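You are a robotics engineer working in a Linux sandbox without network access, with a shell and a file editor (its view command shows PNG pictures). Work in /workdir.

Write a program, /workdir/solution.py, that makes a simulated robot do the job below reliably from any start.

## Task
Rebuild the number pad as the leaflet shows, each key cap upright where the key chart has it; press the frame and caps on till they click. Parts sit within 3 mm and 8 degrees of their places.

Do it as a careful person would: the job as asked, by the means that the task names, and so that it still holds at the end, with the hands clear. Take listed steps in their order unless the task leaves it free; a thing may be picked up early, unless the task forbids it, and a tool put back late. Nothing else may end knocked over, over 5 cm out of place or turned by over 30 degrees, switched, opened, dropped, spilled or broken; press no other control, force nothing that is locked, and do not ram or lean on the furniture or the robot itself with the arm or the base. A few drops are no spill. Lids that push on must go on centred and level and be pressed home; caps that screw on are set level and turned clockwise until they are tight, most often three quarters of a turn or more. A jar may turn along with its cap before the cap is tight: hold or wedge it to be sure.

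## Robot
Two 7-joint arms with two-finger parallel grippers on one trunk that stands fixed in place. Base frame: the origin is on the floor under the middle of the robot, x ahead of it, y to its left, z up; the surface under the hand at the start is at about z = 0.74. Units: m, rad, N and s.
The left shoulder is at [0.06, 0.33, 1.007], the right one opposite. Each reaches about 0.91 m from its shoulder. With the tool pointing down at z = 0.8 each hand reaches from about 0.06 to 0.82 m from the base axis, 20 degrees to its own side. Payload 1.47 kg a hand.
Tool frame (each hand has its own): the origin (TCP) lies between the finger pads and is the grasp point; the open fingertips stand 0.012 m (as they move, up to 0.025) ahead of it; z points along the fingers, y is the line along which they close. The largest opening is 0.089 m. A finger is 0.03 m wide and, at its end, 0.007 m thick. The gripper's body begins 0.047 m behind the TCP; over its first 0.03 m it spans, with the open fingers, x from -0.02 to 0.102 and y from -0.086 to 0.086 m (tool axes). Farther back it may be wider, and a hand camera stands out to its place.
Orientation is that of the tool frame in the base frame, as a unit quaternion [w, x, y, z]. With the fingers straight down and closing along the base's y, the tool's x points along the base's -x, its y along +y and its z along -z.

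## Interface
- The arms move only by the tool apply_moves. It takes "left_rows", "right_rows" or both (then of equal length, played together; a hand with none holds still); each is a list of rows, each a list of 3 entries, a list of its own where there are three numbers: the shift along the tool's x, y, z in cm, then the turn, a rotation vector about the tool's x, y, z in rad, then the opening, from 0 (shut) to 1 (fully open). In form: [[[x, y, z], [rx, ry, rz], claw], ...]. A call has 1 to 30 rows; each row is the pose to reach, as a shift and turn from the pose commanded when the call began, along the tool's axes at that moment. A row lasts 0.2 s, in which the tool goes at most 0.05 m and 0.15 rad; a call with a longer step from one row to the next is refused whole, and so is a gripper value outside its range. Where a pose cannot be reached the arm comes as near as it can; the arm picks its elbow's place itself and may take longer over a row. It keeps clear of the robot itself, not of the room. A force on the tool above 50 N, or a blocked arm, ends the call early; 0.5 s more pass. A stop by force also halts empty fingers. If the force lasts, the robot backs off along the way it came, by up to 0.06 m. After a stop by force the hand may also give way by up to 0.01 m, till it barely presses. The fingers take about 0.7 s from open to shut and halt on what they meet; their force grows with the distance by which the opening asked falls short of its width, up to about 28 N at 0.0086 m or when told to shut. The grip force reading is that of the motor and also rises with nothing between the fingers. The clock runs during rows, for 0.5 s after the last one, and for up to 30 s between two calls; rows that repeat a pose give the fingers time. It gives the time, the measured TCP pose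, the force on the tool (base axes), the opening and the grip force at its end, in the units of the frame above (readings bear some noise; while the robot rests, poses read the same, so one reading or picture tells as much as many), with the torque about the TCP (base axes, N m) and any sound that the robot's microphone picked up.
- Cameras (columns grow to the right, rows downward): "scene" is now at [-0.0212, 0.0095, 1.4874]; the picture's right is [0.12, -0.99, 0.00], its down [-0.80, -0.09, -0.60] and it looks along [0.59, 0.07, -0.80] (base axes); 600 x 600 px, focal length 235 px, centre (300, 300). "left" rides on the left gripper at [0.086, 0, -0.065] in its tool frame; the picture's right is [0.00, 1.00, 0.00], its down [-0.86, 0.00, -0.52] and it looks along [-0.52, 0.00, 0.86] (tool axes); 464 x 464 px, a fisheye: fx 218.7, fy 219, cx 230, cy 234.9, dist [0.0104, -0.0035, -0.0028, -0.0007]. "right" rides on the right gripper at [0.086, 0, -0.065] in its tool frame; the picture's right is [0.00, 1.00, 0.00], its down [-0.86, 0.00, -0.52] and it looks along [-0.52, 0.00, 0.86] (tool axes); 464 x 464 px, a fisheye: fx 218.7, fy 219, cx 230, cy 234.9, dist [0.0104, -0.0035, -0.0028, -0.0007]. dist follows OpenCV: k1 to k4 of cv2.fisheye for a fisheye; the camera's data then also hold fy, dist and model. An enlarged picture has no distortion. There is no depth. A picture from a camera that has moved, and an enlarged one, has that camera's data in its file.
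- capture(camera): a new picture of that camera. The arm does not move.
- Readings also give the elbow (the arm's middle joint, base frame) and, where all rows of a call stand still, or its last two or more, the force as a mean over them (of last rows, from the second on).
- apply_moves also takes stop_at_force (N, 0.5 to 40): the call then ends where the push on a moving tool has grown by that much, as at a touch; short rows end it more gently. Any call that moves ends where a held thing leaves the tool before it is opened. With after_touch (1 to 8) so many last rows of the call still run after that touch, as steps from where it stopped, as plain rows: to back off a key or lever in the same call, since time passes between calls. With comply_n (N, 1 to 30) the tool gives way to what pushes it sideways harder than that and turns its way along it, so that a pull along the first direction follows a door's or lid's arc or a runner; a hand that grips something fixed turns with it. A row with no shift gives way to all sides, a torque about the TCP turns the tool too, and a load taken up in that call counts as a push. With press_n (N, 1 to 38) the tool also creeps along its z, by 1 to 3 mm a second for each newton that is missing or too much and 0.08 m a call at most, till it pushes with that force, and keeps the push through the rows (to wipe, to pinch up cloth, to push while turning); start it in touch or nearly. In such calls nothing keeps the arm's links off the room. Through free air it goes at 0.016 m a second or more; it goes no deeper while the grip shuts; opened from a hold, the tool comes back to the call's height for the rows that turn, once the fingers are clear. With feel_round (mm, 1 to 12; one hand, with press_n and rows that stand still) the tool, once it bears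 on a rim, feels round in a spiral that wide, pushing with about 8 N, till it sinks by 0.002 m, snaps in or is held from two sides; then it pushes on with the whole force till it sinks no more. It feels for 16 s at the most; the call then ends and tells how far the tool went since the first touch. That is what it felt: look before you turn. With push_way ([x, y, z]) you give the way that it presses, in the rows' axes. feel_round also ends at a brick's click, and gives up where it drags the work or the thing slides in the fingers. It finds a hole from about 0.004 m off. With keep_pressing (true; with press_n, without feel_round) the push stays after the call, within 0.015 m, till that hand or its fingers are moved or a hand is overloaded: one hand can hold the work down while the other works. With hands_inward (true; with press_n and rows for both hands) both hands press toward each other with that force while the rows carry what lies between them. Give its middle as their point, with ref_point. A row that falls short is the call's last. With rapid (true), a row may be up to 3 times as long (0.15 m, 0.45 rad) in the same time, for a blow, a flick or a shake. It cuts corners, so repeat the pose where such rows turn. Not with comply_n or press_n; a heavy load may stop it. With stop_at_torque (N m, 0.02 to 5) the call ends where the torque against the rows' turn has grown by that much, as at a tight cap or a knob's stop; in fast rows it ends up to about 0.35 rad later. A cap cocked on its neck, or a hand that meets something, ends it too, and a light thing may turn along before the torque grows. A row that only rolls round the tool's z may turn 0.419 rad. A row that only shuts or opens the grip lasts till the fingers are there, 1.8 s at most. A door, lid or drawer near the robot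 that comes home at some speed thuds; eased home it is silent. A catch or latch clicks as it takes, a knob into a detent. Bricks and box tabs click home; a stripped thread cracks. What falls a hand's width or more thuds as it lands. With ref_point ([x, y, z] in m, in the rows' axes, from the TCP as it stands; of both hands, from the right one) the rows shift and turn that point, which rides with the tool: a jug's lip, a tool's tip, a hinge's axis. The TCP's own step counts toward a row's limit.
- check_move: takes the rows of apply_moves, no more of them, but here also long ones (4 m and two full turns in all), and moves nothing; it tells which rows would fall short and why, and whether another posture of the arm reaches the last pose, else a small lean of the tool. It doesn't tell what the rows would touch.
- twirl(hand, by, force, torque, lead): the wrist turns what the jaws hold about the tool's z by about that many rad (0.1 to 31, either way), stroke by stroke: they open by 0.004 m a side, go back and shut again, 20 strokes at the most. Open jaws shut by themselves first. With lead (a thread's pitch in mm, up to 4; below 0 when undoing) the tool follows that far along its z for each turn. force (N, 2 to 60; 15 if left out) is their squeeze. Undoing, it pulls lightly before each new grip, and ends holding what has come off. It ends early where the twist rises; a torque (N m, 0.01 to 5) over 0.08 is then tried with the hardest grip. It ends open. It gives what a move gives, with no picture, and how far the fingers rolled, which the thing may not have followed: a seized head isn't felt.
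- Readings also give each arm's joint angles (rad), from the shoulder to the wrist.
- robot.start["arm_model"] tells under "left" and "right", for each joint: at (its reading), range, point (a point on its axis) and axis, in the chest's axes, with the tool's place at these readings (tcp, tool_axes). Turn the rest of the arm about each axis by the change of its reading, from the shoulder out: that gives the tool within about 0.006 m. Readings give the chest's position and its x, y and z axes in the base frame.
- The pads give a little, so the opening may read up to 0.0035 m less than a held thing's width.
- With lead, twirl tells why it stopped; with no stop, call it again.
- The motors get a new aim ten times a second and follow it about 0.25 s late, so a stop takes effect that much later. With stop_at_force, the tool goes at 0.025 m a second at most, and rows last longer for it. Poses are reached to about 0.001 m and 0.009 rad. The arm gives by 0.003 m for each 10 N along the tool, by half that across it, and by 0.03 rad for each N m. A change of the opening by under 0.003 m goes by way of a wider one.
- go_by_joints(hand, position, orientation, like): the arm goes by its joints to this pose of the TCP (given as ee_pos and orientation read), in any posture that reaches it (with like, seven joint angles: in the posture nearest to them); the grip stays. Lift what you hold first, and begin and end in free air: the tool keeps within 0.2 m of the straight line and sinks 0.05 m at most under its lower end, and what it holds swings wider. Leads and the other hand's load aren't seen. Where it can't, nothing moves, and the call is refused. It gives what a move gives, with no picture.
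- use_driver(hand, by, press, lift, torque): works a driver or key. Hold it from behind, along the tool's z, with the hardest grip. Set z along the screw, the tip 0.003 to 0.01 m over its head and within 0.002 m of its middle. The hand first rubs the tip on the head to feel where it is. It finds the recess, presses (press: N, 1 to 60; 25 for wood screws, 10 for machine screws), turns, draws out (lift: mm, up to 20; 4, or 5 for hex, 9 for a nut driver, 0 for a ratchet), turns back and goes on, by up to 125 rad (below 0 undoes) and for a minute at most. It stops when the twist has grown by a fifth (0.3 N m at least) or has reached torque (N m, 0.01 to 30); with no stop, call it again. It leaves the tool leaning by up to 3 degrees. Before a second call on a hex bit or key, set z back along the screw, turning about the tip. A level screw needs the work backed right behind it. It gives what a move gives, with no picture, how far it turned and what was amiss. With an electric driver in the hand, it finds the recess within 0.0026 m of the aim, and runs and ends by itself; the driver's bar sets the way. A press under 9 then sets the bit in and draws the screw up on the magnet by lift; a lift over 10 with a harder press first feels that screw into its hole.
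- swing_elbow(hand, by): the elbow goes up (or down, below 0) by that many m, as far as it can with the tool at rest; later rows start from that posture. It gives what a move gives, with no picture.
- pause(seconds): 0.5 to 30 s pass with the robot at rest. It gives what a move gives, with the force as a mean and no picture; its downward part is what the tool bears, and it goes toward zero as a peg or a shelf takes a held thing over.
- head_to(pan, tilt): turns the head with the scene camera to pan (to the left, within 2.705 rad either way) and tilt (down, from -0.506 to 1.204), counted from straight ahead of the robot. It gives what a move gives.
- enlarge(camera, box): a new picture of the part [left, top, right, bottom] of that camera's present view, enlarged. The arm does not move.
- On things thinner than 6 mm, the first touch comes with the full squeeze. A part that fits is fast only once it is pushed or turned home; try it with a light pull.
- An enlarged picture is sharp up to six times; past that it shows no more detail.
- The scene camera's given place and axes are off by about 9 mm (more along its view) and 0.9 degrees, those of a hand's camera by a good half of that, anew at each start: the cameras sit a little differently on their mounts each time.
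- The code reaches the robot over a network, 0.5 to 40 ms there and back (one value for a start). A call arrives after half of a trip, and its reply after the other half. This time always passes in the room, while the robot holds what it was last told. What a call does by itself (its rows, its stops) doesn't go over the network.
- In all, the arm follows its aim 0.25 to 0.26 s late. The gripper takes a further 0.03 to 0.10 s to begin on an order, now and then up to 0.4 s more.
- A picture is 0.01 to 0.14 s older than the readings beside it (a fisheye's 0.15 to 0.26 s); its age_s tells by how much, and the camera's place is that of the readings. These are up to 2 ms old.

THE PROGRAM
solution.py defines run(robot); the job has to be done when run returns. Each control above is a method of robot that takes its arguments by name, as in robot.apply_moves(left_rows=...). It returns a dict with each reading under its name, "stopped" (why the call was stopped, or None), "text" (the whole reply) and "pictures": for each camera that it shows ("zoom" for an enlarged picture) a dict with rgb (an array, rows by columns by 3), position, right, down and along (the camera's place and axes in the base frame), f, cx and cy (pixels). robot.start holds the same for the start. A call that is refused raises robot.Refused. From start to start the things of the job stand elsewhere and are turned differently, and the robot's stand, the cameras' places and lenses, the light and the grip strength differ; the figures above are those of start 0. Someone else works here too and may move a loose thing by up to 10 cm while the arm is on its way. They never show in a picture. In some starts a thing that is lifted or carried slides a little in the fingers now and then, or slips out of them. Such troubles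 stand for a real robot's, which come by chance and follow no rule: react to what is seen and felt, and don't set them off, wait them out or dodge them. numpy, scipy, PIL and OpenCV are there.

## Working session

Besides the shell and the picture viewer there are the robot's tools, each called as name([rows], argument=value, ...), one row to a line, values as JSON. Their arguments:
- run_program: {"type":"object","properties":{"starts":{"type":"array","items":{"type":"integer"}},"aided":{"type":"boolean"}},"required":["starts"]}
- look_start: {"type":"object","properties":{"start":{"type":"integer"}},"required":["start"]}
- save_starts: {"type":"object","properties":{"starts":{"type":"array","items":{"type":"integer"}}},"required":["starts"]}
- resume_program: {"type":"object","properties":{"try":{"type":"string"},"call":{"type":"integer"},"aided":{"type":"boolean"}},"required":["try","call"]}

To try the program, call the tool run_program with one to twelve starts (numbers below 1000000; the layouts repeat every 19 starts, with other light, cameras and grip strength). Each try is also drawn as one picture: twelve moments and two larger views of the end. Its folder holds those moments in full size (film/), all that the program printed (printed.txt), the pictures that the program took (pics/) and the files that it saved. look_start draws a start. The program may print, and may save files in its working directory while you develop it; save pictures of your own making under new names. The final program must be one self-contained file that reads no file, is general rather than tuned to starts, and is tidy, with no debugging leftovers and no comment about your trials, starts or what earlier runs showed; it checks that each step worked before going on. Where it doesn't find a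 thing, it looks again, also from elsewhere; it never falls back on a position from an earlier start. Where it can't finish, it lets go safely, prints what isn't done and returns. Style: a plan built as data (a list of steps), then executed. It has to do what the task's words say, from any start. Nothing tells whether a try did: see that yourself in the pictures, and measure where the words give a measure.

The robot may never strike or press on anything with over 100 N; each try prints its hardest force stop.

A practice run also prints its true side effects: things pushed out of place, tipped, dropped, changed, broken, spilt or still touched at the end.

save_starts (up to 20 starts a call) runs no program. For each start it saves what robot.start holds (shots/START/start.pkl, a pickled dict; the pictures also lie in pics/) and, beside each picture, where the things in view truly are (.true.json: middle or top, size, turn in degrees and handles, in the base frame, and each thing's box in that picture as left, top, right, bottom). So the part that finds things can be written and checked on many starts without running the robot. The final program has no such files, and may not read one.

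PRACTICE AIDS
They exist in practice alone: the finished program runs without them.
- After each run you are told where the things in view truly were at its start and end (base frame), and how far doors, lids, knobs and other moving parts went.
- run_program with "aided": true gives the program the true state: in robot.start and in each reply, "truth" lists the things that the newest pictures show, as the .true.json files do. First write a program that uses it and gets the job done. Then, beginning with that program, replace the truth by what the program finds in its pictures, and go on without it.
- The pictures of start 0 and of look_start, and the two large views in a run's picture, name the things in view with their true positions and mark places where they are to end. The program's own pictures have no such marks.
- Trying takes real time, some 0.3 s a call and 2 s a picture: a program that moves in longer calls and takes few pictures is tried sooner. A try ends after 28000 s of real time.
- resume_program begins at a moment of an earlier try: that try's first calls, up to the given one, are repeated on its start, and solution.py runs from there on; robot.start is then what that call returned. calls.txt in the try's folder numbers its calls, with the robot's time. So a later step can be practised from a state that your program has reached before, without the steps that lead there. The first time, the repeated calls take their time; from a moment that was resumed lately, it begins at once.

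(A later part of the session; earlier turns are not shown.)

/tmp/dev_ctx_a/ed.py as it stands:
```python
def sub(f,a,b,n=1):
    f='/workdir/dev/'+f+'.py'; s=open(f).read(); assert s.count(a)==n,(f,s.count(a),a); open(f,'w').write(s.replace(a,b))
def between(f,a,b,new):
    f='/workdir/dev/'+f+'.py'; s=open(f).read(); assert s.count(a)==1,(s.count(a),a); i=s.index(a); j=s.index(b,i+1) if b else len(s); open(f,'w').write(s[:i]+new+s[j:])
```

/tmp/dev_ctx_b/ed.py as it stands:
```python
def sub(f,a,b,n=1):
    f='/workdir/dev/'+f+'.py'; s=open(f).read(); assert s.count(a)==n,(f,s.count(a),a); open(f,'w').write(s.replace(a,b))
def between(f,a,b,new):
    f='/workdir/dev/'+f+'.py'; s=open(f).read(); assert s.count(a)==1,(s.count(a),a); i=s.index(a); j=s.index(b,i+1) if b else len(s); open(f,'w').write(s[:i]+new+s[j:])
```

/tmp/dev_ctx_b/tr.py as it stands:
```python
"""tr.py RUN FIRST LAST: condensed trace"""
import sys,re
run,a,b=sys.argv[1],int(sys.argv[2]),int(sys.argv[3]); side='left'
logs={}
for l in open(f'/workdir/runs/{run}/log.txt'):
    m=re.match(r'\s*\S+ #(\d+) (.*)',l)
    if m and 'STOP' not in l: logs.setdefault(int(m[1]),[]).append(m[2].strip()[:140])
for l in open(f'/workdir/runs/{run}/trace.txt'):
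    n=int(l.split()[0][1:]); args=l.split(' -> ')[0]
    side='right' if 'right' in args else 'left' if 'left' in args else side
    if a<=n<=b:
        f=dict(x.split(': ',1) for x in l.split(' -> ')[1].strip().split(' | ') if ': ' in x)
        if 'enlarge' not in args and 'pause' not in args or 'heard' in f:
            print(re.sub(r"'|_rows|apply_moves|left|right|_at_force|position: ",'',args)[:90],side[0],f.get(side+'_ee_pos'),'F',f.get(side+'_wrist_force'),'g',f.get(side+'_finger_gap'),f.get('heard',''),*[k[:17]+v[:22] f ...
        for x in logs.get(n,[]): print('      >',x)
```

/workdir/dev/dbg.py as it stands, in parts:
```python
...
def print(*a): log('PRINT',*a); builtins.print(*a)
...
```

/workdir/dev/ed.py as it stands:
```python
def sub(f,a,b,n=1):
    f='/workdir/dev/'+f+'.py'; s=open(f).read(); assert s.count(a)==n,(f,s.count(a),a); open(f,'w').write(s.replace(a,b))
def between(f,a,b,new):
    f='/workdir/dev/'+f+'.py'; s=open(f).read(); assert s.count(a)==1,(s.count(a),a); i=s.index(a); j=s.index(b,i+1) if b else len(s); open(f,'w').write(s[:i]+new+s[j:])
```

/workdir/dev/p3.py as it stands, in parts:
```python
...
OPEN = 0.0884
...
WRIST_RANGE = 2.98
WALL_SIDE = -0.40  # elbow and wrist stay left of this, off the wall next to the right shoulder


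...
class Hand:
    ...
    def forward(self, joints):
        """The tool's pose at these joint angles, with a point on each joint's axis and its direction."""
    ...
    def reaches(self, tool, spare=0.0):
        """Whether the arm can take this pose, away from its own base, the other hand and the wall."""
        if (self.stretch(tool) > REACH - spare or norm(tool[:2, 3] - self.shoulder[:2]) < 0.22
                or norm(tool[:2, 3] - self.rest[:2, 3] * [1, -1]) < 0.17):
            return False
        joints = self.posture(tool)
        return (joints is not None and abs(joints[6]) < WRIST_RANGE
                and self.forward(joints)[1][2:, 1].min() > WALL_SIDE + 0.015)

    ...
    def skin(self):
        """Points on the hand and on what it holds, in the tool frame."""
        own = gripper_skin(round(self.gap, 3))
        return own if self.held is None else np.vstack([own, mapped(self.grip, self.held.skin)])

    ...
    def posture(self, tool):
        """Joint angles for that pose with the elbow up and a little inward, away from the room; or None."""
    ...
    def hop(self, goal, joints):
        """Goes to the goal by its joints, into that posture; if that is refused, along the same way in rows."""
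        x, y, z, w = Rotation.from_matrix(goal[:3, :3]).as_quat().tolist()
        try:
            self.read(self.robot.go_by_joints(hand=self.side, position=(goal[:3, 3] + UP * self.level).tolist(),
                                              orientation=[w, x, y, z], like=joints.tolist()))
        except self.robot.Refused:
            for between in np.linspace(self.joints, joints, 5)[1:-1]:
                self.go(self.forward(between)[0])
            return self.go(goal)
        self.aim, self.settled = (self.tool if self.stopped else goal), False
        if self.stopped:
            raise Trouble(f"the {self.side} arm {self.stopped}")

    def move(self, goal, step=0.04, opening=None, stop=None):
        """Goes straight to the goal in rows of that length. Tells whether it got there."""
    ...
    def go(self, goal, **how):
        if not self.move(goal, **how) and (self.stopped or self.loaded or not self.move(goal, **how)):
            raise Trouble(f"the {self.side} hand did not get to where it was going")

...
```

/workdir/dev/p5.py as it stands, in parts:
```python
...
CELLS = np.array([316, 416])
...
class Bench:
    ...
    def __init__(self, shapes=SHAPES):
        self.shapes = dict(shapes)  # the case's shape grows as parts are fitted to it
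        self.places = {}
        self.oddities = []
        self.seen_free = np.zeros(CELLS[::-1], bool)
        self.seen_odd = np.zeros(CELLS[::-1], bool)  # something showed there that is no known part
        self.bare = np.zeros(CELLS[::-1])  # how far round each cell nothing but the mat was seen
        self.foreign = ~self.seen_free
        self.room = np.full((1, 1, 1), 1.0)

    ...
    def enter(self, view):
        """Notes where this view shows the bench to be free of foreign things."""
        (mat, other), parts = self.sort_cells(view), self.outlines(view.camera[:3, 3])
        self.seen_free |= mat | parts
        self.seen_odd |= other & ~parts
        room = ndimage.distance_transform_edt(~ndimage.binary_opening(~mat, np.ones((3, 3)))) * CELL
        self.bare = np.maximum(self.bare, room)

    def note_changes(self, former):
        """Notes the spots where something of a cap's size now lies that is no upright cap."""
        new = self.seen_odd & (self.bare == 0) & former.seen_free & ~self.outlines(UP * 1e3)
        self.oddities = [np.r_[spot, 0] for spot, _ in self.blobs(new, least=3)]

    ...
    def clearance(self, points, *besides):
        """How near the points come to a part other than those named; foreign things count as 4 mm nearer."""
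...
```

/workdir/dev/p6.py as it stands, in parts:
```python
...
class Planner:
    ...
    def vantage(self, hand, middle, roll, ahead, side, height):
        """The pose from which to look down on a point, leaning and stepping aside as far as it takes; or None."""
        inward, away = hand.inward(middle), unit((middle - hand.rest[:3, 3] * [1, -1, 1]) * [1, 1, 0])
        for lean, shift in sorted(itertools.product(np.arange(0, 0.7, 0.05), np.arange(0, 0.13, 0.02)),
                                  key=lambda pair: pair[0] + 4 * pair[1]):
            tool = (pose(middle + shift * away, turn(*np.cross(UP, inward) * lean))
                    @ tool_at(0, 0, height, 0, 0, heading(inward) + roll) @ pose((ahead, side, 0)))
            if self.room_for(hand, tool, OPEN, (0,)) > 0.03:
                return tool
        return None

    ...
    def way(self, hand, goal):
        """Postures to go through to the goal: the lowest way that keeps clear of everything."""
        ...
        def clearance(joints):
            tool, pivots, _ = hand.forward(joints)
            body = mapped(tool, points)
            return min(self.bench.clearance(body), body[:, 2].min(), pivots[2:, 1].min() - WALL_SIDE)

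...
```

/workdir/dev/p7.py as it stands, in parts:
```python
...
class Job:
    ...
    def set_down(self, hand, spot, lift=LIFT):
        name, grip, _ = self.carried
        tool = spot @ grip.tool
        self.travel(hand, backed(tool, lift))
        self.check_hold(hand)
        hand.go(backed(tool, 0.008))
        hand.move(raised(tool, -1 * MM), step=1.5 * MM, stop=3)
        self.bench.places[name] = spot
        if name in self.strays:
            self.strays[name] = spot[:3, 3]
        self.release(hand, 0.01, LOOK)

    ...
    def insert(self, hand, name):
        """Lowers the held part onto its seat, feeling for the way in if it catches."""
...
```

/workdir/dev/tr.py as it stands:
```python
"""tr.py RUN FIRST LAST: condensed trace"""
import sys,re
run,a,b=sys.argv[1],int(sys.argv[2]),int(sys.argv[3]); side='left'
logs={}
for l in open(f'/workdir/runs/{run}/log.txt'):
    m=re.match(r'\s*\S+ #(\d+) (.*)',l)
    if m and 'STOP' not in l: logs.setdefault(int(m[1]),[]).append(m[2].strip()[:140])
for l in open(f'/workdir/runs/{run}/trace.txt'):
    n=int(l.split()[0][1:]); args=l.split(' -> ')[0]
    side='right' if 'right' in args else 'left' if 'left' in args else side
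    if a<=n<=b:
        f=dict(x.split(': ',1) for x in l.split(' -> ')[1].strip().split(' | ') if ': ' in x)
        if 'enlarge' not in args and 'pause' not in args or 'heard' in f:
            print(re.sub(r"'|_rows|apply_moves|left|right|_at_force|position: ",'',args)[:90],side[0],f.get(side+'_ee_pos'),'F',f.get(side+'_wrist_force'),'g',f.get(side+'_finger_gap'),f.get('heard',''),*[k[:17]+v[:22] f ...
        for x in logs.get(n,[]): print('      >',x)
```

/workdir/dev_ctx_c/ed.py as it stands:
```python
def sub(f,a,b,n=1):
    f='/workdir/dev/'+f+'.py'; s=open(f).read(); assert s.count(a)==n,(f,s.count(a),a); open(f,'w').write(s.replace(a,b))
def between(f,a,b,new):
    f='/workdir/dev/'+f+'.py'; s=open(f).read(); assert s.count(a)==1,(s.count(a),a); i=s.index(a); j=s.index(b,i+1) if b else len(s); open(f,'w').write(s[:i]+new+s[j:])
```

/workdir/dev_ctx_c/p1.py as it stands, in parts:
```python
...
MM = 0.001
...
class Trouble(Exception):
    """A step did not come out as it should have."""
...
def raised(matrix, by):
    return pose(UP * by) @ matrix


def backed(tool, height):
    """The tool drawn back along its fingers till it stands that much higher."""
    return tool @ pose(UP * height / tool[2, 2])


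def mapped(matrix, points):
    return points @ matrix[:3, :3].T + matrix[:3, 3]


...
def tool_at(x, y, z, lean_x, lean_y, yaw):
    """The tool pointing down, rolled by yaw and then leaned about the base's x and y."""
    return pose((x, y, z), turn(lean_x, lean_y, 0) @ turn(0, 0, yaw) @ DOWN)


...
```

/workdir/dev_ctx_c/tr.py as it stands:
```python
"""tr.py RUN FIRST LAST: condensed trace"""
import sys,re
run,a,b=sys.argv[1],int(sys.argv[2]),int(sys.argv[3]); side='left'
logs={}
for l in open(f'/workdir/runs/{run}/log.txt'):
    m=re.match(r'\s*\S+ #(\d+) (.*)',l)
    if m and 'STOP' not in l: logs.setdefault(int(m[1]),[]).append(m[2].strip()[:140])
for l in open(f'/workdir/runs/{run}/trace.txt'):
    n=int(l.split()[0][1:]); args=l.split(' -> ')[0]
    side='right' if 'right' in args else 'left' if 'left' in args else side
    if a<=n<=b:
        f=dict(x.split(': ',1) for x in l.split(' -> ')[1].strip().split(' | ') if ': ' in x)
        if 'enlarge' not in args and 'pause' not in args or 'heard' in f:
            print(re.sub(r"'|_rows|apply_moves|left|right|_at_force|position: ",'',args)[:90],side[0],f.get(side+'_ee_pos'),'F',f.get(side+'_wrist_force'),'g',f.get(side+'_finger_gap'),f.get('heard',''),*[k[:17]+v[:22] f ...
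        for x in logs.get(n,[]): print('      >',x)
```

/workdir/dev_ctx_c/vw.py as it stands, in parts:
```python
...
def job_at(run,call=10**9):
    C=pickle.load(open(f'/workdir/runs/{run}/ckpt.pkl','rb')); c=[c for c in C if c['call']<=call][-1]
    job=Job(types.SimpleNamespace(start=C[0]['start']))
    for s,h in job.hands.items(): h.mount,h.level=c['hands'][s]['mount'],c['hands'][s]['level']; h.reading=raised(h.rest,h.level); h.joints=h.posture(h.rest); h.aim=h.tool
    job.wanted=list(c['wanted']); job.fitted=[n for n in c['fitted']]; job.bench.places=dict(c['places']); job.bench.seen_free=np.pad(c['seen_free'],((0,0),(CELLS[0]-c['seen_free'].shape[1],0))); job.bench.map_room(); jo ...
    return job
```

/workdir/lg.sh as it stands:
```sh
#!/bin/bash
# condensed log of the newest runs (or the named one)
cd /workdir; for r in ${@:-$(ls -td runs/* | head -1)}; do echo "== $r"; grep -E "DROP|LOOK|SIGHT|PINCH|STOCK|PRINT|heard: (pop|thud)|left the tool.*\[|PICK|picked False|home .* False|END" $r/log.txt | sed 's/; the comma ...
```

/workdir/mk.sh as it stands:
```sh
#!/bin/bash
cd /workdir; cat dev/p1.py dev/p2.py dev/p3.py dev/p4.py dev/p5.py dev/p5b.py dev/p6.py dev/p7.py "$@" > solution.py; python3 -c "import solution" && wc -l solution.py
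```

```bash
cd /workdir/dev; python3 tr.py 029_start57 325 341 | cut -c1-170; grep -E "^#(33[3-9]|34[01]) " ../runs/029_start57/trace.txt | grep -o "^#[0-9]*\|right_ee_pos[^|]*\|_joint angles: [^|]*" | paste - - - - | tail -3; cat > /tmp/a.py <<'E'
import sys; sys.path.insert(0,'/workdir/dev')
from vw import *
job=job_at('029_start57',400); h=job.hands['right']
for z in (0.03,0.15,0.46):
    print('z',z)
    for x in (0.22,0.28,0.34,0.4,0.5):
        r=[]
        for y in (-0.3,-0.2,-0.1,0,0.1,0.2):
            j=h.posture(tool_at(x,y,z,0,0,np.pi))
            r.append('      -      ' if j is None else '%5.0f,%5.0f  '%tuple(h.forward(j)[1][2,:2]*1000))
        print(x,*r)
E
python3 /tmp/a.py
```

```text
      > rec ['8', '9'] [ 165.9 -431.5] None grain 0.26
      > PRINT Trouble while trying to press on the cap 8: there is no clear way for the right hand.
      > RECOVER
      > PRINT Trouble while trying to press on the cap 8: there is no clear way for the right hand.
      > RECOVER
      > PRINT Trouble while trying to press on the cap 8: there is no clear way for the right hand.
      > RECOVER
      > PRINT Trouble while trying to press on the cap 8: there is no clear way for the right hand.
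      > RECOVER
      > PRINT Trouble while trying to press on the cap 8: there is no clear way for the right hand.
      > RECOVER
      > PRINT Trouble while trying to press on the cap 8: there is no clear way for the right hand.
      > RECOVER
      > PRINT Trouble while trying to press on the cap 8: there is no clear way for the right hand.
      > PRINT Trouble while trying to take the hands clear: there is no clear way for the right hand.
      > PRINT Trouble while trying to take the hands clear: there is no clear way for the right hand.
      > PRINT Trouble while trying to take the hands clear: there is no clear way for the right hand.
      > PRINT Trouble while trying to take the hands clear: there is no clear way for the right hand.
      > PRINT Trouble while trying to take the hands clear: there is no clear way for the right hand.
      > PRINT Trouble while trying to take the hands clear: there is no clear way for the right hand.
      > PRINT Trouble while trying to take the hands clear: there is no clear way for the right hand.
      > PRINT Trouble while trying to take the hands clear: there is no clear way for the right hand.
      > PRINT Not done: press on the cap 8; press on the cap 9; press on the cap 4; press on the cap 5; press on the cap 6; press on the cap 1; pres
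      > END real 596
#339	_joint angles: [-0.712, -0.846, 0.403, 1.922, 0.333, 2.005, -0.29] 	right_ee_pos: [0.4986, -0.3354, 1.0548] 	_joint angles: [0.159, -0.124, -0.281, 1.93, 0.216, 1.368, -1.738]
#340	_joint angles: [-0.712, -0.846, 0.403, 1.922, 0.333, 2.005, -0.29] 	right_ee_pos: [0.4986, -0.3354, 1.0548] 	_joint angles: [0.159, -0.124, -0.281, 1.93, 0.216, 1.368, -1.738]
#341	_joint angles: [-0.712, -0.846, 0.403, 1.922, 0.333, 2.005, -0.29] 	right_ee_pos: [0.4986, -0.3354, 1.0548] 	_joint angles: [0.159, -0.124, -0.281, 1.93, 0.216, 1.368, -1.738]
z 0.03
0.22  -159, -345     -66, -391      23, -364      70, -309      62, -236      33, -162  
0.28   -57, -315     -14, -350      48, -340      81, -289      67, -215      52, -147  
0.34    12, -324      37, -336      76, -317      92, -264      73, -189      75, -130  
0.4    64, -330      80, -322     101, -291     104, -232      95, -167     103, -114  
0.5   135, -303     137, -275     136, -228     136, -181     143, -136     166,  -95  
z 0.15
0.22  -219, -270    -180, -404     -65, -437      31, -393      61, -312      44, -219  
0.28  -168, -272    -132, -369     -34, -404      42, -366      64, -288      56, -199  
0.34  -101, -306     -66, -364       4, -377      57, -336      68, -256      74, -176  
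0.4   -35, -333      -7, -357      40, -349      74, -300      84, -225      99, -152  
0.5    61, -330      75, -320      95, -286     111, -234     129, -176     165, -116  
z 0.46
0.22       -        -154, -225     -80, -407      27, -403      61, -317         -      
0.28   -85, -160    -125, -302     -42, -400      38, -378      66, -286         -      
0.34   -89, -277     -71, -352      -4, -384      53, -345      80, -244         -      
0.4   -43, -330     -17, -361      32, -358      74, -302     130, -191         -      
0.5    53, -333      71, -323     102, -283     170, -211         -             -      
```

```bash
cd /workdir/dev; grep -n "did not get" ../runs/029_start57/log.txt | cut -c1-60; python3 tr.py 029_start57 262 275 | cut -c1-170; cat > /tmp/a.py <<'E'
import sys; sys.path.insert(0,'/workdir/dev')
from vw import *
job=job_at('029_start57',400); h=job.hands['right']
h.joints=np.array([0.159, -0.124, -0.281, 1.93, 0.216, 1.368, -1.738]); h.reading=raised(h.forward(h.joints)[0],h.level); h.gap=OPEN
last=h.posture(h.rest); pts=h.skin()
for j in np.linspace(h.joints,last,8):
    t,p,_=h.forward(j); print(t[:3,3],p[2:,1]*1000,job.bench.clearance(mapped(t,pts)))
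print(job.planner.way(h,h.rest))
E
python3 /tmp/a.py 2>&1 | tail -12
```

```text
75: 350.0 #276 PRINT Trouble while trying to press on the ca
      > rec ['8', '9'] [375.1  48.9] ('8', 1.13, array([ 0.1,  1.2, -0. , -0. , -0. ,  0.2])) grain 0.12
#263  {: (2, [-0.01, 0.12, 5.3], [0.0, -0.0, -0.004], 0.339)} l [0.3722, 0.0448, 0.8066] F [0.4, -0.2, -0.3] g 0.03 
#264  {: (2, [-0.0, 0.07, 1.56], [-0.001, -0.0, 0.0], 0.339)} l [0.3742, 0.044, 0.7915] F [-0.6, 0.0, 0.6] g 0.03 
#265  {: (1, [-0.02, -0.03, 0.05], [0.0, -0.001, -0.001], 0.339)} l [0.3729, 0.0442, 0.7897] F [0.2, -0.2, -1.0] g 0.03 
      > align off [-0.5  0.2 -0.7]
#266  {: (7, [0.0, 0.03, 1.66], [0.0, -0.001, -0.001], 0.339), stop: 4} l [0.3738, 0.0432, 0.7742] F [-0.3, 0.0, -0.1] g 0.03 
#267  {: (1, [0.0, -0.0, 0.0], [0.0, -0.0, 0.0], 0.0)} l [0.3749, 0.0433, 0.7741] F [0.5, -0.3, 0.4] g 0.0157 
#269  {: (3, [0.0, -0.1, -3.45], [0.001, -0.001, -0.001], 0.0)} l [0.3722, 0.0446, 0.8063] F [0.2, 0.2, -0.4] g 0.0157 
      > picked True gap 15.7
#270 go_by_joints {hand: , position: [0.3721994007807967, 0.04460067423794445, 0.830600521 l [0.3724, 0.044, 0.8311] F [-0.1, 0.2, -0.6] g 0.0157 
#271 go_by_joints {hand: , position: [0.4711900421997664, 0.04192689224203888, 0.833538740 l [0.4715, 0.0421, 0.8338] F [-0.5, 0.1, 0.4] g 0.0157 
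#272 go_by_joints {hand: , position: [0.5701799279971002, 0.039246485280553245, 0.83647479 l [0.5708, 0.0398, 0.8367] F [-0.3, -1.6, 0.1] g 0.0157 
#273 go_by_joints {hand: , position: [0.6692645336615339, 0.036517596467796155, 0.83943994 l [0.6693, 0.0361, 0.8396] F [-1.0, -0.2, 0.1] g 0.0157 
      > grip share 1.00 [ 0.3 -0.2 -0.2  0.3  0.8 -0.2] gap 15.7
[ 0.4  -0.33  0.42] [-305.17 -314.33 -378.95 -378.95 -368.22] 0.0553465843842649
[ 0.37 -0.32  0.44] [-282.29 -291.34 -358.86 -358.86 -352.81] 0.06296221994724902
[ 0.34 -0.31  0.46] [-254.69 -262.95 -329.53 -329.53 -330.38] 0.08569544457292887
[ 0.31 -0.29  0.46] [-223.73 -230.52 -292.21 -292.21 -302.09] 0.11879964086141667
[ 0.28 -0.27  0.46] [-190.91 -195.69 -249.05 -249.05 -269.85] 0.14581546211727817
Traceback (most recent call last):
  File "/tmp/a.py", line 8, in <module>
    print(job.planner.way(h,h.rest))
          ~~~~~~~~~~~~~~~^^^^^^^^^^
  File "/workdir/dev/p6.py", line 178, in way
    raise Trouble(f"there is no clear way for the {hand.side} hand")
sol.Trouble: there is no clear way for the right hand
```

```bash
cd /workdir/dev; python3 /tmp/a.py 2>&1 | head -3; python3 tr.py 029_start57 274 279 | cut -c1-170; python3 - <<'E'
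import cv2,numpy as np
ims=[cv2.resize(cv2.imread(f'/workdir/shots/{s}/pics/000_scene.png'),(450,450)) for s in (11,6,2)]
cv2.imwrite('/tmp/o.png',np.hstack(ims))
E
```

```text
[ 0.5  -0.34  0.32] [-335.86 -342.31 -383.98 -383.98 -372.33] 0.06058203932499369
[ 0.47 -0.34  0.35] [-332.6  -340.3  -390.76 -390.76 -377.3 ] 0.0553465843842649
[ 0.44 -0.34  0.39] [-322.21 -330.88 -389.44 -389.44 -376.25] 0.0543276253029822
      > grip share 1.00 [ 0.3 -0.2 -0.2  0.3  0.8 -0.2] gap 15.7
#276  {: (4, [0.07, 0.04, 1.57], [0.005, -0.013, -0.004], 0.0), stop: 4} l [0.6696, 0.0371, 0.8247] F [-0.5, 0.2, 0.1] g 0.0002  stopped in row 4 the held thing left th
      > PRINT Trouble while trying to press on the cap 8: the left hand did not get to where it was going.
      > RECOVER
#278  {: (2, [-0.01, -0.01, -1.59], [-0.0, 0.0, -0.0], 0.0)} l [0.6693, 0.0374, 0.8401] F [0.3, 0.0, 0.4] g 0.0002 
```

View /tmp/o.png

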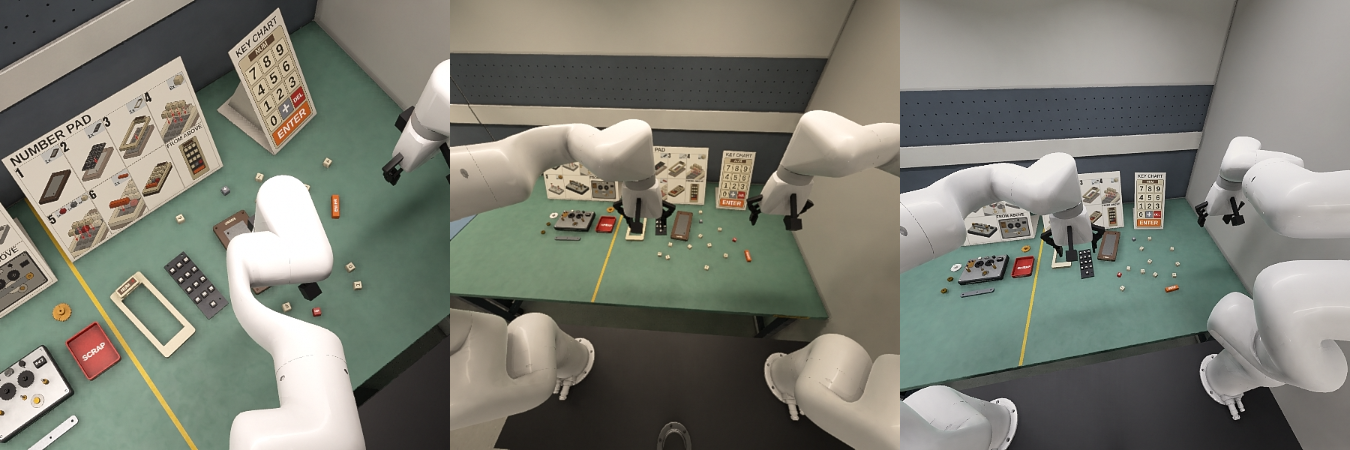

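```bash
cd /workdir/dev; python3 - <<'E'
from ed import *
sub('p3','''WALL_SIDE = -0.40  # elbow and wrist stay left of this, off the wall next to the right shoulder
''','''WALL_SIDE = np.array([-0.41, -0.41, -0.45, -0.45, -0.45])  # limits for elbow and wrist: a wall stands on the right
''')
sub('p3','''self.forward(joints)[1][2:, 1].min() > WALL_SIDE + 0.015)''','''(self.forward(joints)[1][2:, 1] - WALL_SIDE).min() > 0.025)''')
sub('p6','pivots[2:, 1].min() - WALL_SIDE)','*pivots[2:, 1] - WALL_SIDE)')
sub('p6','''np.arange(0, 0.7, 0.05), np.arange(0, 0.13, 0.02)),
                                  key=lambda pair: pair[0] + 4 * pair[1]):''','''np.arange(-10, 14) / 20, np.arange(0, 0.13, 0.02)),
                                  key=lambda pair: abs(pair[0]) + 4 * pair[1]):''')
sub('p3','''raise Trouble(f"the {self.side} hand did not get to where it was going")''','''raise Trouble(self.stopped or f"the {self.side} hand did not get to where it was going")''')
sub('p3','''raise Trouble(f"the {self.side} arm {self.stopped}")''','''raise Trouble(self.stopped)''')
E
grep -E "DROP|LOOK|SIGHT|PINCH|STOCK|PICK|picked|set down" ../runs/029_start59/log.txt | cut -c1-170 | sed -n 3,16p; n=$(grep -m1 "did not get" ../runs/029_start59/log.txt | grep -o "#[0-9]*" | tr -d '#'); python3 tr.py 029_start59 $((n-12)) $((n+12)) | cut -c1-190
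```

```text
 211.5 #137 PICK case right cost 0.5 rank 0.0 final [652.5 -51.2]
 228.5 #149   picked True gap 86.2
 228.5 #149   set down [640. -50.]
 241.8 #160 PICK board right cost 2.3 rank 0.0 final [566.2  68.9]
 256.9 #172   picked True gap 59.2
 259.4 #174 DROP board big [  7.2 -29.8]
 369.7 #244   STOCK missing [] odd [[559.0, -62.0], [900.0, 468.0]]
 386.6 #260   LOOK board 4 views size [60. 60.] score 0.88 [ 72.8 -28.3  27.4] tilt 2 err [ 7.  -0.9 -1.6] true tilt 11
 408.9 #276   LOOK board 4 views size [60. 60.] score 0.98 [ 74.  -33.4  25.4] tilt 4 err [ 1.7 -0.6 -3.6] true tilt 11
 408.9 #276   SIGHT board False
 408.9 #276 PICK board right cost 4.7 rank 0.0 final [604.9 -46.6]
 429.3 #287   picked True gap 59.5
 429.3 #287   set down [ 670. -110.]
 437.4 #294   set down [ 670. -110.]
      > rec ['board'] [604.9 -46.6] ('board', 1.52, array([-0.5,  0.7, -0. , -0. , -0. , -0. ])) grain 0.42
#280  {: (3, [-0.07, 0.05, 9.14], [0.0, 0.0, 0.0], 0.792)} r [0.6071, -0.0381, 0.8228] F [0.6, -0.4, 0.3] g 0.0706 
#281  {: (2, [-0.03, 0.01, 1.54], [-0.002, -0.0, 0.001], 0.792)} r [0.6079, -0.0408, 0.8076] F [0.4, -0.1, 0.5] g 0.0706 
#282  {: (1, [0.04, 0.02, 0.02], [-0.002, -0.0, 0.001], 0.792)} r [0.6078, -0.0412, 0.8074] F [0.7, 0.4, 0.4] g 0.0706 
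#283  {: (1, [0.04, 0.04, 0.0], [0.002, -0.001, 0.001], 0.792)} r [0.6074, -0.0401, 0.8075] F [0.1, 0.3, -0.4] g 0.0706 
#284  {: (9, [0.01, -0.01, 2.24], [-0.0, 0.001, 0.001], 0.792), stop: 4} r [0.6061, -0.0424, 0.7845] F [0.8, -0.8, 0.3] g 0.0706 
#285  {: (1, [0.0, 0.0, 0.0], [-0.0, 0.0, -0.0], 0.0)} r [0.606, -0.0422, 0.7846] F [-0.9, 0.2, 0.0] g 0.0595 
#287  {: (3, [-0.05, -0.08, -3.57], [-0.002, -0.0, 0.001], 0.0)} r [0.6067, -0.0383, 0.8201] F [-0.3, 0.4, -1.5] g 0.0595 
      > picked True gap 59.5
      > set down [ 670. -110.]
#288 go_by_joints {hand: , position: [0.6066959151026456, -0.038244662443314204, 0.8305924 r [0.6064, -0.0385, 0.8305] F [0.8, 0.5, -2.0] g 0.0595 
#289 go_by_joints {hand: , position: [0.6700006447420884, -0.10994469504944498, 0.83060008 r [0.6701, -0.109, 0.8305] F [-0.8, -0.4, -1.3] g 0.0595 
#290 go_by_joints {hand: , position: [0.6700000000000003, -0.10999999999999982, 0.79727727 r [0.6704, -0.1098, 0.7976] F [-0.7, -0.1, -1.0] g 0.0595 
#291  {: (1, [0.0, -0.0, 2.7], [0.0, 0.0, -0.0], 0.0)} r [0.6717, -0.1087, 0.7819] F [-3.0, -0.7, 13.9] g 0.0595 
      > PRINT Trouble while trying to set the switch board on the case's pegs: the right hand did not get to where it was going.
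      > RECOVER
#294  {: (4, [0.02, 0.09, -5.88], [0.0, -0.0, -0.0], 0.0)} r [0.6697, -0.1084, 0.8297] F [0.0, 0.1, -1.2] g 0.0595 
      > set down [ 670. -110.]
#295 go_by_joints {hand: , position: [0.6700000000000003, -0.10999999999999982, 0.79727727 r [0.6701, -0.1102, 0.7976] F [-0.6, 0.5, -1.2] g 0.0595 
#296  {: (1, [0.0, 0.0, 2.7], [0.0, 0.0, -0.0], 0.0)} r [0.6708, -0.1102, 0.7788] F [-6.3, -2.5, 13.0] g 0.0595 
      > PRINT Trouble while trying to set the switch board on the case's pegs: the right hand did not get to where it was going.
      > RECOVER
#299  {: (5, [0.01, 0.09, -6.19], [0.0, -0.0, -0.0], 0.0)} r [0.6701, -0.1096, 0.8316] F [0.3, 0.2, -2.0] g 0.0595 
      > set down [ 670. -110.]
#300 go_by_joints {hand: , position: [0.6700000000000003, -0.10999999999999982, 0.79727727 r [0.67, -0.1103, 0.7977] F [1.0, 0.8, -0.6] g 0.0595 
#301  {: (1, [0.0, 0.0, 2.7], [0.0, 0.0, -0.0], 0.0)} r [0.67, -0.11, 0.7793] F [-1.3, 0.4, 1.2] g 0.0595  stopped in row 1 the force on the tool 
      > PRINT Trouble while trying to set the switch board on the case's pegs: the right hand did not get to where it was going.
      > RECOVER
```

```bash
cd /workdir/dev; python3 - <<'E'
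from ed import *
sub('p7','''        hand.go(backed(tool, 0.008))
        hand.move(raised(tool, -1 * MM), step=1.5 * MM, stop=3)
''','''        if hand.move(backed(tool, 0.008), step=4 * MM, stop=6):
            hand.move(raised(tool, -1 * MM), step=1.5 * MM, stop=3)
''')
E
cd ..; ./lg.sh runs/029_start68 | grep -v "PICK\|no clear way" | cut -c1-190
```

```text
== runs/029_start68
  28.2 #20   STOCK missing [] odd []
 189.8 #128   STOCK missing [] odd [[815.0, -513.0], [935.0, -35.0], [850.0, 374.0], [786.0, 475.0]]
 213.3 #145 DROP board big [27.2 49.7]
 218.4 #150 PRINT Trouble while trying to set the switch board on the case's pegs: forced drop.
 283.5 #192   STOCK missing [] odd [[582.0, 107.0], [816.0, 389.0]]
 304.9 #210   LOOK board 4 views size [60. 60.] score 0.91 [39.3 50.3 28.4] tilt 21 err [1.9 2.9 0.4] true tilt 9
 332.1 #226   LOOK board 4 views size [60. 60.] score 0.94 [35.  51.2 28.7] tilt 6 err [ 0.8 -1.4  0.7] true tilt 9
 332.1 #226   SIGHT board False
 380.4 #258   LOOK board 4 views size [60. 60.] score 0.80 [101.   73.8   9.1] tilt 0 err [1.1 1.1 3.1] true tilt 0
 380.4 #258   SIGHT board True
 451.5 #294   STOCK missing [] odd [[875.0, 400.0]]
 510.5 #345 DROP frame big [  1.3 -10.1]
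 515.9 #350 PRINT Trouble while trying to press the frame on: forced drop.
 587.4 #390   STOCK missing [] odd [[168.0, 194.0], [894.0, 505.0]]
 609.3 #408   LOOK frame 4 views size [60. 60.] score 0.96 [ 1.3 -6.2 36. ] tilt 0 err [-2.1  0.1 -1. ] true tilt 1
 639.3 #424   LOOK frame 4 views size [60. 60.] score 0.97 [ 1.2 -6.2 36.6] tilt 2 err [-2.1 -0.  -0.4] true tilt 1
 639.3 #424   SIGHT frame False
 694.3 #458   LOOK frame 4 views size [60. 60.] score 0.86 [105.8  -5.3  12.7] tilt 0 err [0.1 0.4 0.7] true tilt 0
 694.3 #458   SIGHT frame True
 773.4 #492   STOCK missing [] odd []
 874.3 #582 DROP 8 pad [10.9 47.5]
 879.2 #587 PRINT Trouble while trying to press on the cap 8: forced drop.
1045.6 #686   STOCK missing ['8'] odd []
1076.1 #705   LOOK 8 4 views size [136.2 238.2] score 0.43 [34.8 39.7 40.6] tilt 81 err [0.9 0.  0.6] true tilt 106
1102.8 #721   LOOK 8 4 views size [60. 60.] score 0.31 [34.5 40.3 39.3] tilt 100 err [ 0.3 -0.3 -0.7] true tilt 106
1102.8 #721   SIGHT 8 False
1102.8 #721   PINCH 8 left cost 6.6 open 28 lean -0.25 lay 1.05 then tilt 26 spot [530. 150.]
1157.7 #757   LOOK 8 4 views size [60. 60.] score 0.70 [104.4  44.1   6.7] tilt 1 err [ 0.  -0.3  0.7] true tilt 0
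1157.7 #757   SIGHT 8 True
1221.0 #791   STOCK missing [] odd [[811.0, -495.0], [367.0, -473.0], [837.0, -467.0], [191.0, -484.0], [179.0, -406.0], [167.0, -328.0], [170.0, -245.0], [176.0, -220.0]]
1305.3 #857 DROP 9 side [ 50.2 -72.7]
1310.5 #862 PRINT Trouble while trying to press on the cap 9: forced drop.
1431.9 #954   STOCK missing ['9'] odd [[826.0, 281.0], [809.0, 511.0]]
1463.0 #976   LOOK 9 4 views size [60. 60.] score 0.00 [ 241.  -268.5   11.3] tilt 136 err [237.7 133.2   2.3] true tilt 96
1491.0 #993   LOOK 9 4 views size [60. 60.] score -0.05 [ 435.2 -213.9    7.9] tilt 2 err [198.7 331.1  -1.1] true tilt 96
1517.6 #1012   LOOK 9 4 views size [136.2 238.2] score 0.04 [-15.2  54.1  54.4] tilt 41 err [ 3.8  4.4 16.4] true tilt 0
1542.4 #1028   LOOK 9 4 views size [160. 160.] score 0.38 [ 89.7 -41.4   9.1] tilt 101 err [-0.7  0.3  0.1] true tilt 96
1567.2 #1044   LOOK 9 4 views size [60. 60.] score 0.51 [ 88.6 -41.8   8.7] tilt 96 err [-0.3 -0.8 -0.3] true tilt 96
1567.2 #1044   SIGHT 9 False
1567.2 #1044   PINCH 9 left cost 5.4 open 28 lean -0.25 lay 1.05 then tilt 22 spot [610. 140.]
1626.2 #1081   LOOK 9 4 views size [60. 60.] score 0.71 [ 98.3 -35.2   6.7] tilt 1 err [-0.2  0.5  0.7] true tilt 0
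1626.2 #1081   SIGHT 9 True
1679.0 #1114   STOCK missing [] odd [[285.0, -500.0], [813.0, -501.0], [367.0, -472.0], [838.0, -468.0], [184.0, -469.0], [182.0, -435.0], [176.0, -292.0], [172.0, -249.0]]
1702.1 #1131   picked False gap 29.9
1707.5 #1134 PRINT Trouble while trying to press on the cap 9: 9 is not where it was.
1751.8 #1167   STOCK missing [] odd [[184.0, 16.0]]
1863.2 #1260 DROP 5 pad [37.7 57.7]
1868.3 #1265 PRINT Trouble while trying to press on the cap 5: forced drop.
2003.4 #1363   STOCK missing ['5'] odd [[805.0, 510.0]]
2034.6 #1385   LOOK 5 4 views size [60. 60.] score 0.00 [ 533.2 -131.8    9.9] tilt 151 err [313.6 414.4   0.9] true tilt 96
2061.0 #1404   LOOK 5 4 views size [136.2 238.2] score 0.07 [-0.2 54.6 57. ] tilt 77 err [ 3.4 -0.5 19. ] true tilt 0
2086.3 #1420   LOOK 5 4 views size [160. 160.] score 0.30 [ 95.1 148.3  10.2] tilt 97 err [-0.4 -0.1  1.2] true tilt 96
2111.5 #1436   LOOK 5 4 views size [60. 60.] score 0.33 [ 95.4 148.3   9.5] tilt 93 err [-0.4  0.2  0.5] true tilt 96
2111.5 #1436   SIGHT 5 False
2111.5 #1436   PINCH 5 left cost 5.4 open 29 lean -0.25 lay 1.05 then tilt 19 spot [420. 150.]
2170.7 #1472   LOOK 5 4 views size [60. 60.] score 0.62 [ 91.3 158.2   6.6] tilt 0 err [-0.6 -0.   0.6] true tilt 0
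2170.7 #1472   SIGHT 5 True
2221.9 #1503   STOCK missing [] odd [[902.0, -505.0], [835.0, -468.0], [367.0, -472.0], [178.0, -390.0], [176.0, -360.0], [178.0, -306.0], [180.0, -274.0], [169.0, -259.0]]
2372.7 #1629 DROP 2 side [59.1 18.9]
2378.5 #1634 PRINT Trouble while trying to press on the cap 2: forced drop.
2477.6 #1727   STOCK missing ['2'] odd [[809.0, 484.0], [791.0, 489.0]]
2507.8 #1749   LOOK 2 4 views size [60. 60.] score 0.00 [ 395.4 -132.7   10.5] tilt 98 err [ 61.6 294.9   1.5] true tilt 106
2532.3 #1765   LOOK 2 4 views size [60. 60.] score 0.00 [ 490.2 -130.1   10.5] tilt 90 err [ 66.5 389.5   1.5] true tilt 106
2559.3 #1784   LOOK 2 4 views size [136.2 238.2] score 0.06 [-23.7  -1.   50.6] tilt 0 err [ 0.  -4.6 12.6] true tilt 0
2584.6 #1800   LOOK 2 4 views size [160. 160.] score 0.01 [-6.3 79.  54.6] tilt 58 err [-21.3  -4.9  16.6] true tilt 0
2611.0 #1816   LOOK 2 4 views size [60. 60.] score 0.05 [-33.9  -3.3  39.2] tilt 102 err [  1.6 -14.9   1.2] true tilt 0
2611.0 #1816 PRINT Trouble while trying to press on the cap 2: nothing is seen of 2.
2706.6 #1901   STOCK missing ['2'] odd [[671.0, 136.0]]
2733.5 #1921   LOOK 2 4 views size [60. 60.] score 0.52 [ 96.6 -94.8   8.6] tilt 105 err [ 0.1  0.1 -0.4] true tilt 106
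2760.8 #1937   LOOK 2 4 views size [60. 60.] score 0.52 [ 96.9 -94.8   8.6] tilt 105 err [ 0.2  0.3 -0.4] true tilt 106
2760.8 #1937   SIGHT 2 False
2760.8 #1937   PINCH 2 right cost 6.4 open 28 lean -0.50 lay 0.85 then tilt 28 spot [530. 150.]
2824.7 #1976 PRINT Not done: press on the cap 2; press on the cap 3; press on the cap 0; press on the cap +; press on the cap DEL; press on the cap ENTER; check the finished p
2824.7 #1976 END real 3802
```

```bash
cd /workdir/dev; python3 tr.py 029_start68 1120 1134 | cut -c1-170; python3 - <<'E'
from ed import *
sub('p5',"self.seen_odd = np.zeros(CELLS[::-1], bool)  # something showed there that is no known part","self.votes = np.zeros(CELLS[::-1])  # how many more views show something unknown there than show the mat")
sub('p5',"self.seen_odd |= other & ~parts","self.votes += (1.0 * other - mat) * ~parts")
sub('p5',"new = self.seen_odd & (self.bare == 0) & former.seen_free","new = (self.votes >= 2) & former.seen_free")
E
cd ..; ./mk.sh dev/dbg.py /tmp/p.py dev/chaos.py
```

```text
#1120 go_by_joints {hand: , position: [0.6142706173432696, 0.14181681764518494, 0.85863999 l [0.6145, 0.1425, 0.8589] F [-0.5, 1.0, -0.6] g 0.0886 
      > rec ['9', '4'] [609.4 140.7] ('9', 1.13, array([ 0.2, -0.3, -0. ,  0. , -0. , -0.5])) grain 0.12
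#1123  {: (2, [-0.02, -0.03, 5.3], [-0.0, -0.0, 0.008], 0.339)} l [0.6148, 0.1436, 0.8054] F [0.5, 0.2, 1.0] g 0.0305 
#1124  {: (2, [0.04, -0.1, 1.49], [0.001, 0.001, -0.001], 0.339)} l [0.6137, 0.1417, 0.7912] F [-0.3, -0.2, 0.2] g 0.0305 
#1125  {: (1, [-0.04, -0.02, 0.03], [0.001, 0.001, -0.001], 0.339)} l [0.6146, 0.1416, 0.7911] F [-1.2, 1.1, 0.6] g 0.0305 
#1126  {: (7, [0.01, -0.0, 1.72], [0.001, 0.001, -0.001], 0.339), stop: 4} l [0.6143, 0.1415, 0.7732] F [-0.4, -0.6, -0.5] g 0.0305 
#1127  {: (1, [0.0, 0.0, 0.0], [0.0, 0.0, -0.0], 0.0)} l [0.6143, 0.1414, 0.7732] F [0.0, 1.1, -0.7] g 0.0 
#1129  {: (1, [0.0, -0.0, 0.0], [0.0, -0.0, -0.0], 0.339)} l [0.6143, 0.1414, 0.7732] F [0.0, 0.8, -1.1] g 0.0299 
#1131  {: (3, [-0.0, 0.0, -8.5], [0.0, -0.0, -0.0], 0.339)} l [0.6148, 0.1425, 0.8592] F [0.0, 0.7, 0.2] g 0.0299 
      > picked False gap 29.9
      > PICK 9 left cost 1.8 rank 0.0 final [609.6 140.5]
#1132 go_by_joints {hand: , position: [0.6145323535879599, 0.14155212653735616, 0.85863999 l [0.6144, 0.1421, 0.859] F [-0.2, 0.2, -0.1] g 0.0299 
      > rec ['9', '4'] [609.6 140.5] None grain 0.13
      > PRINT Trouble while trying to press on the cap 9: 9 is not where it was.
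      > RECOVER
1831 solution.py
```

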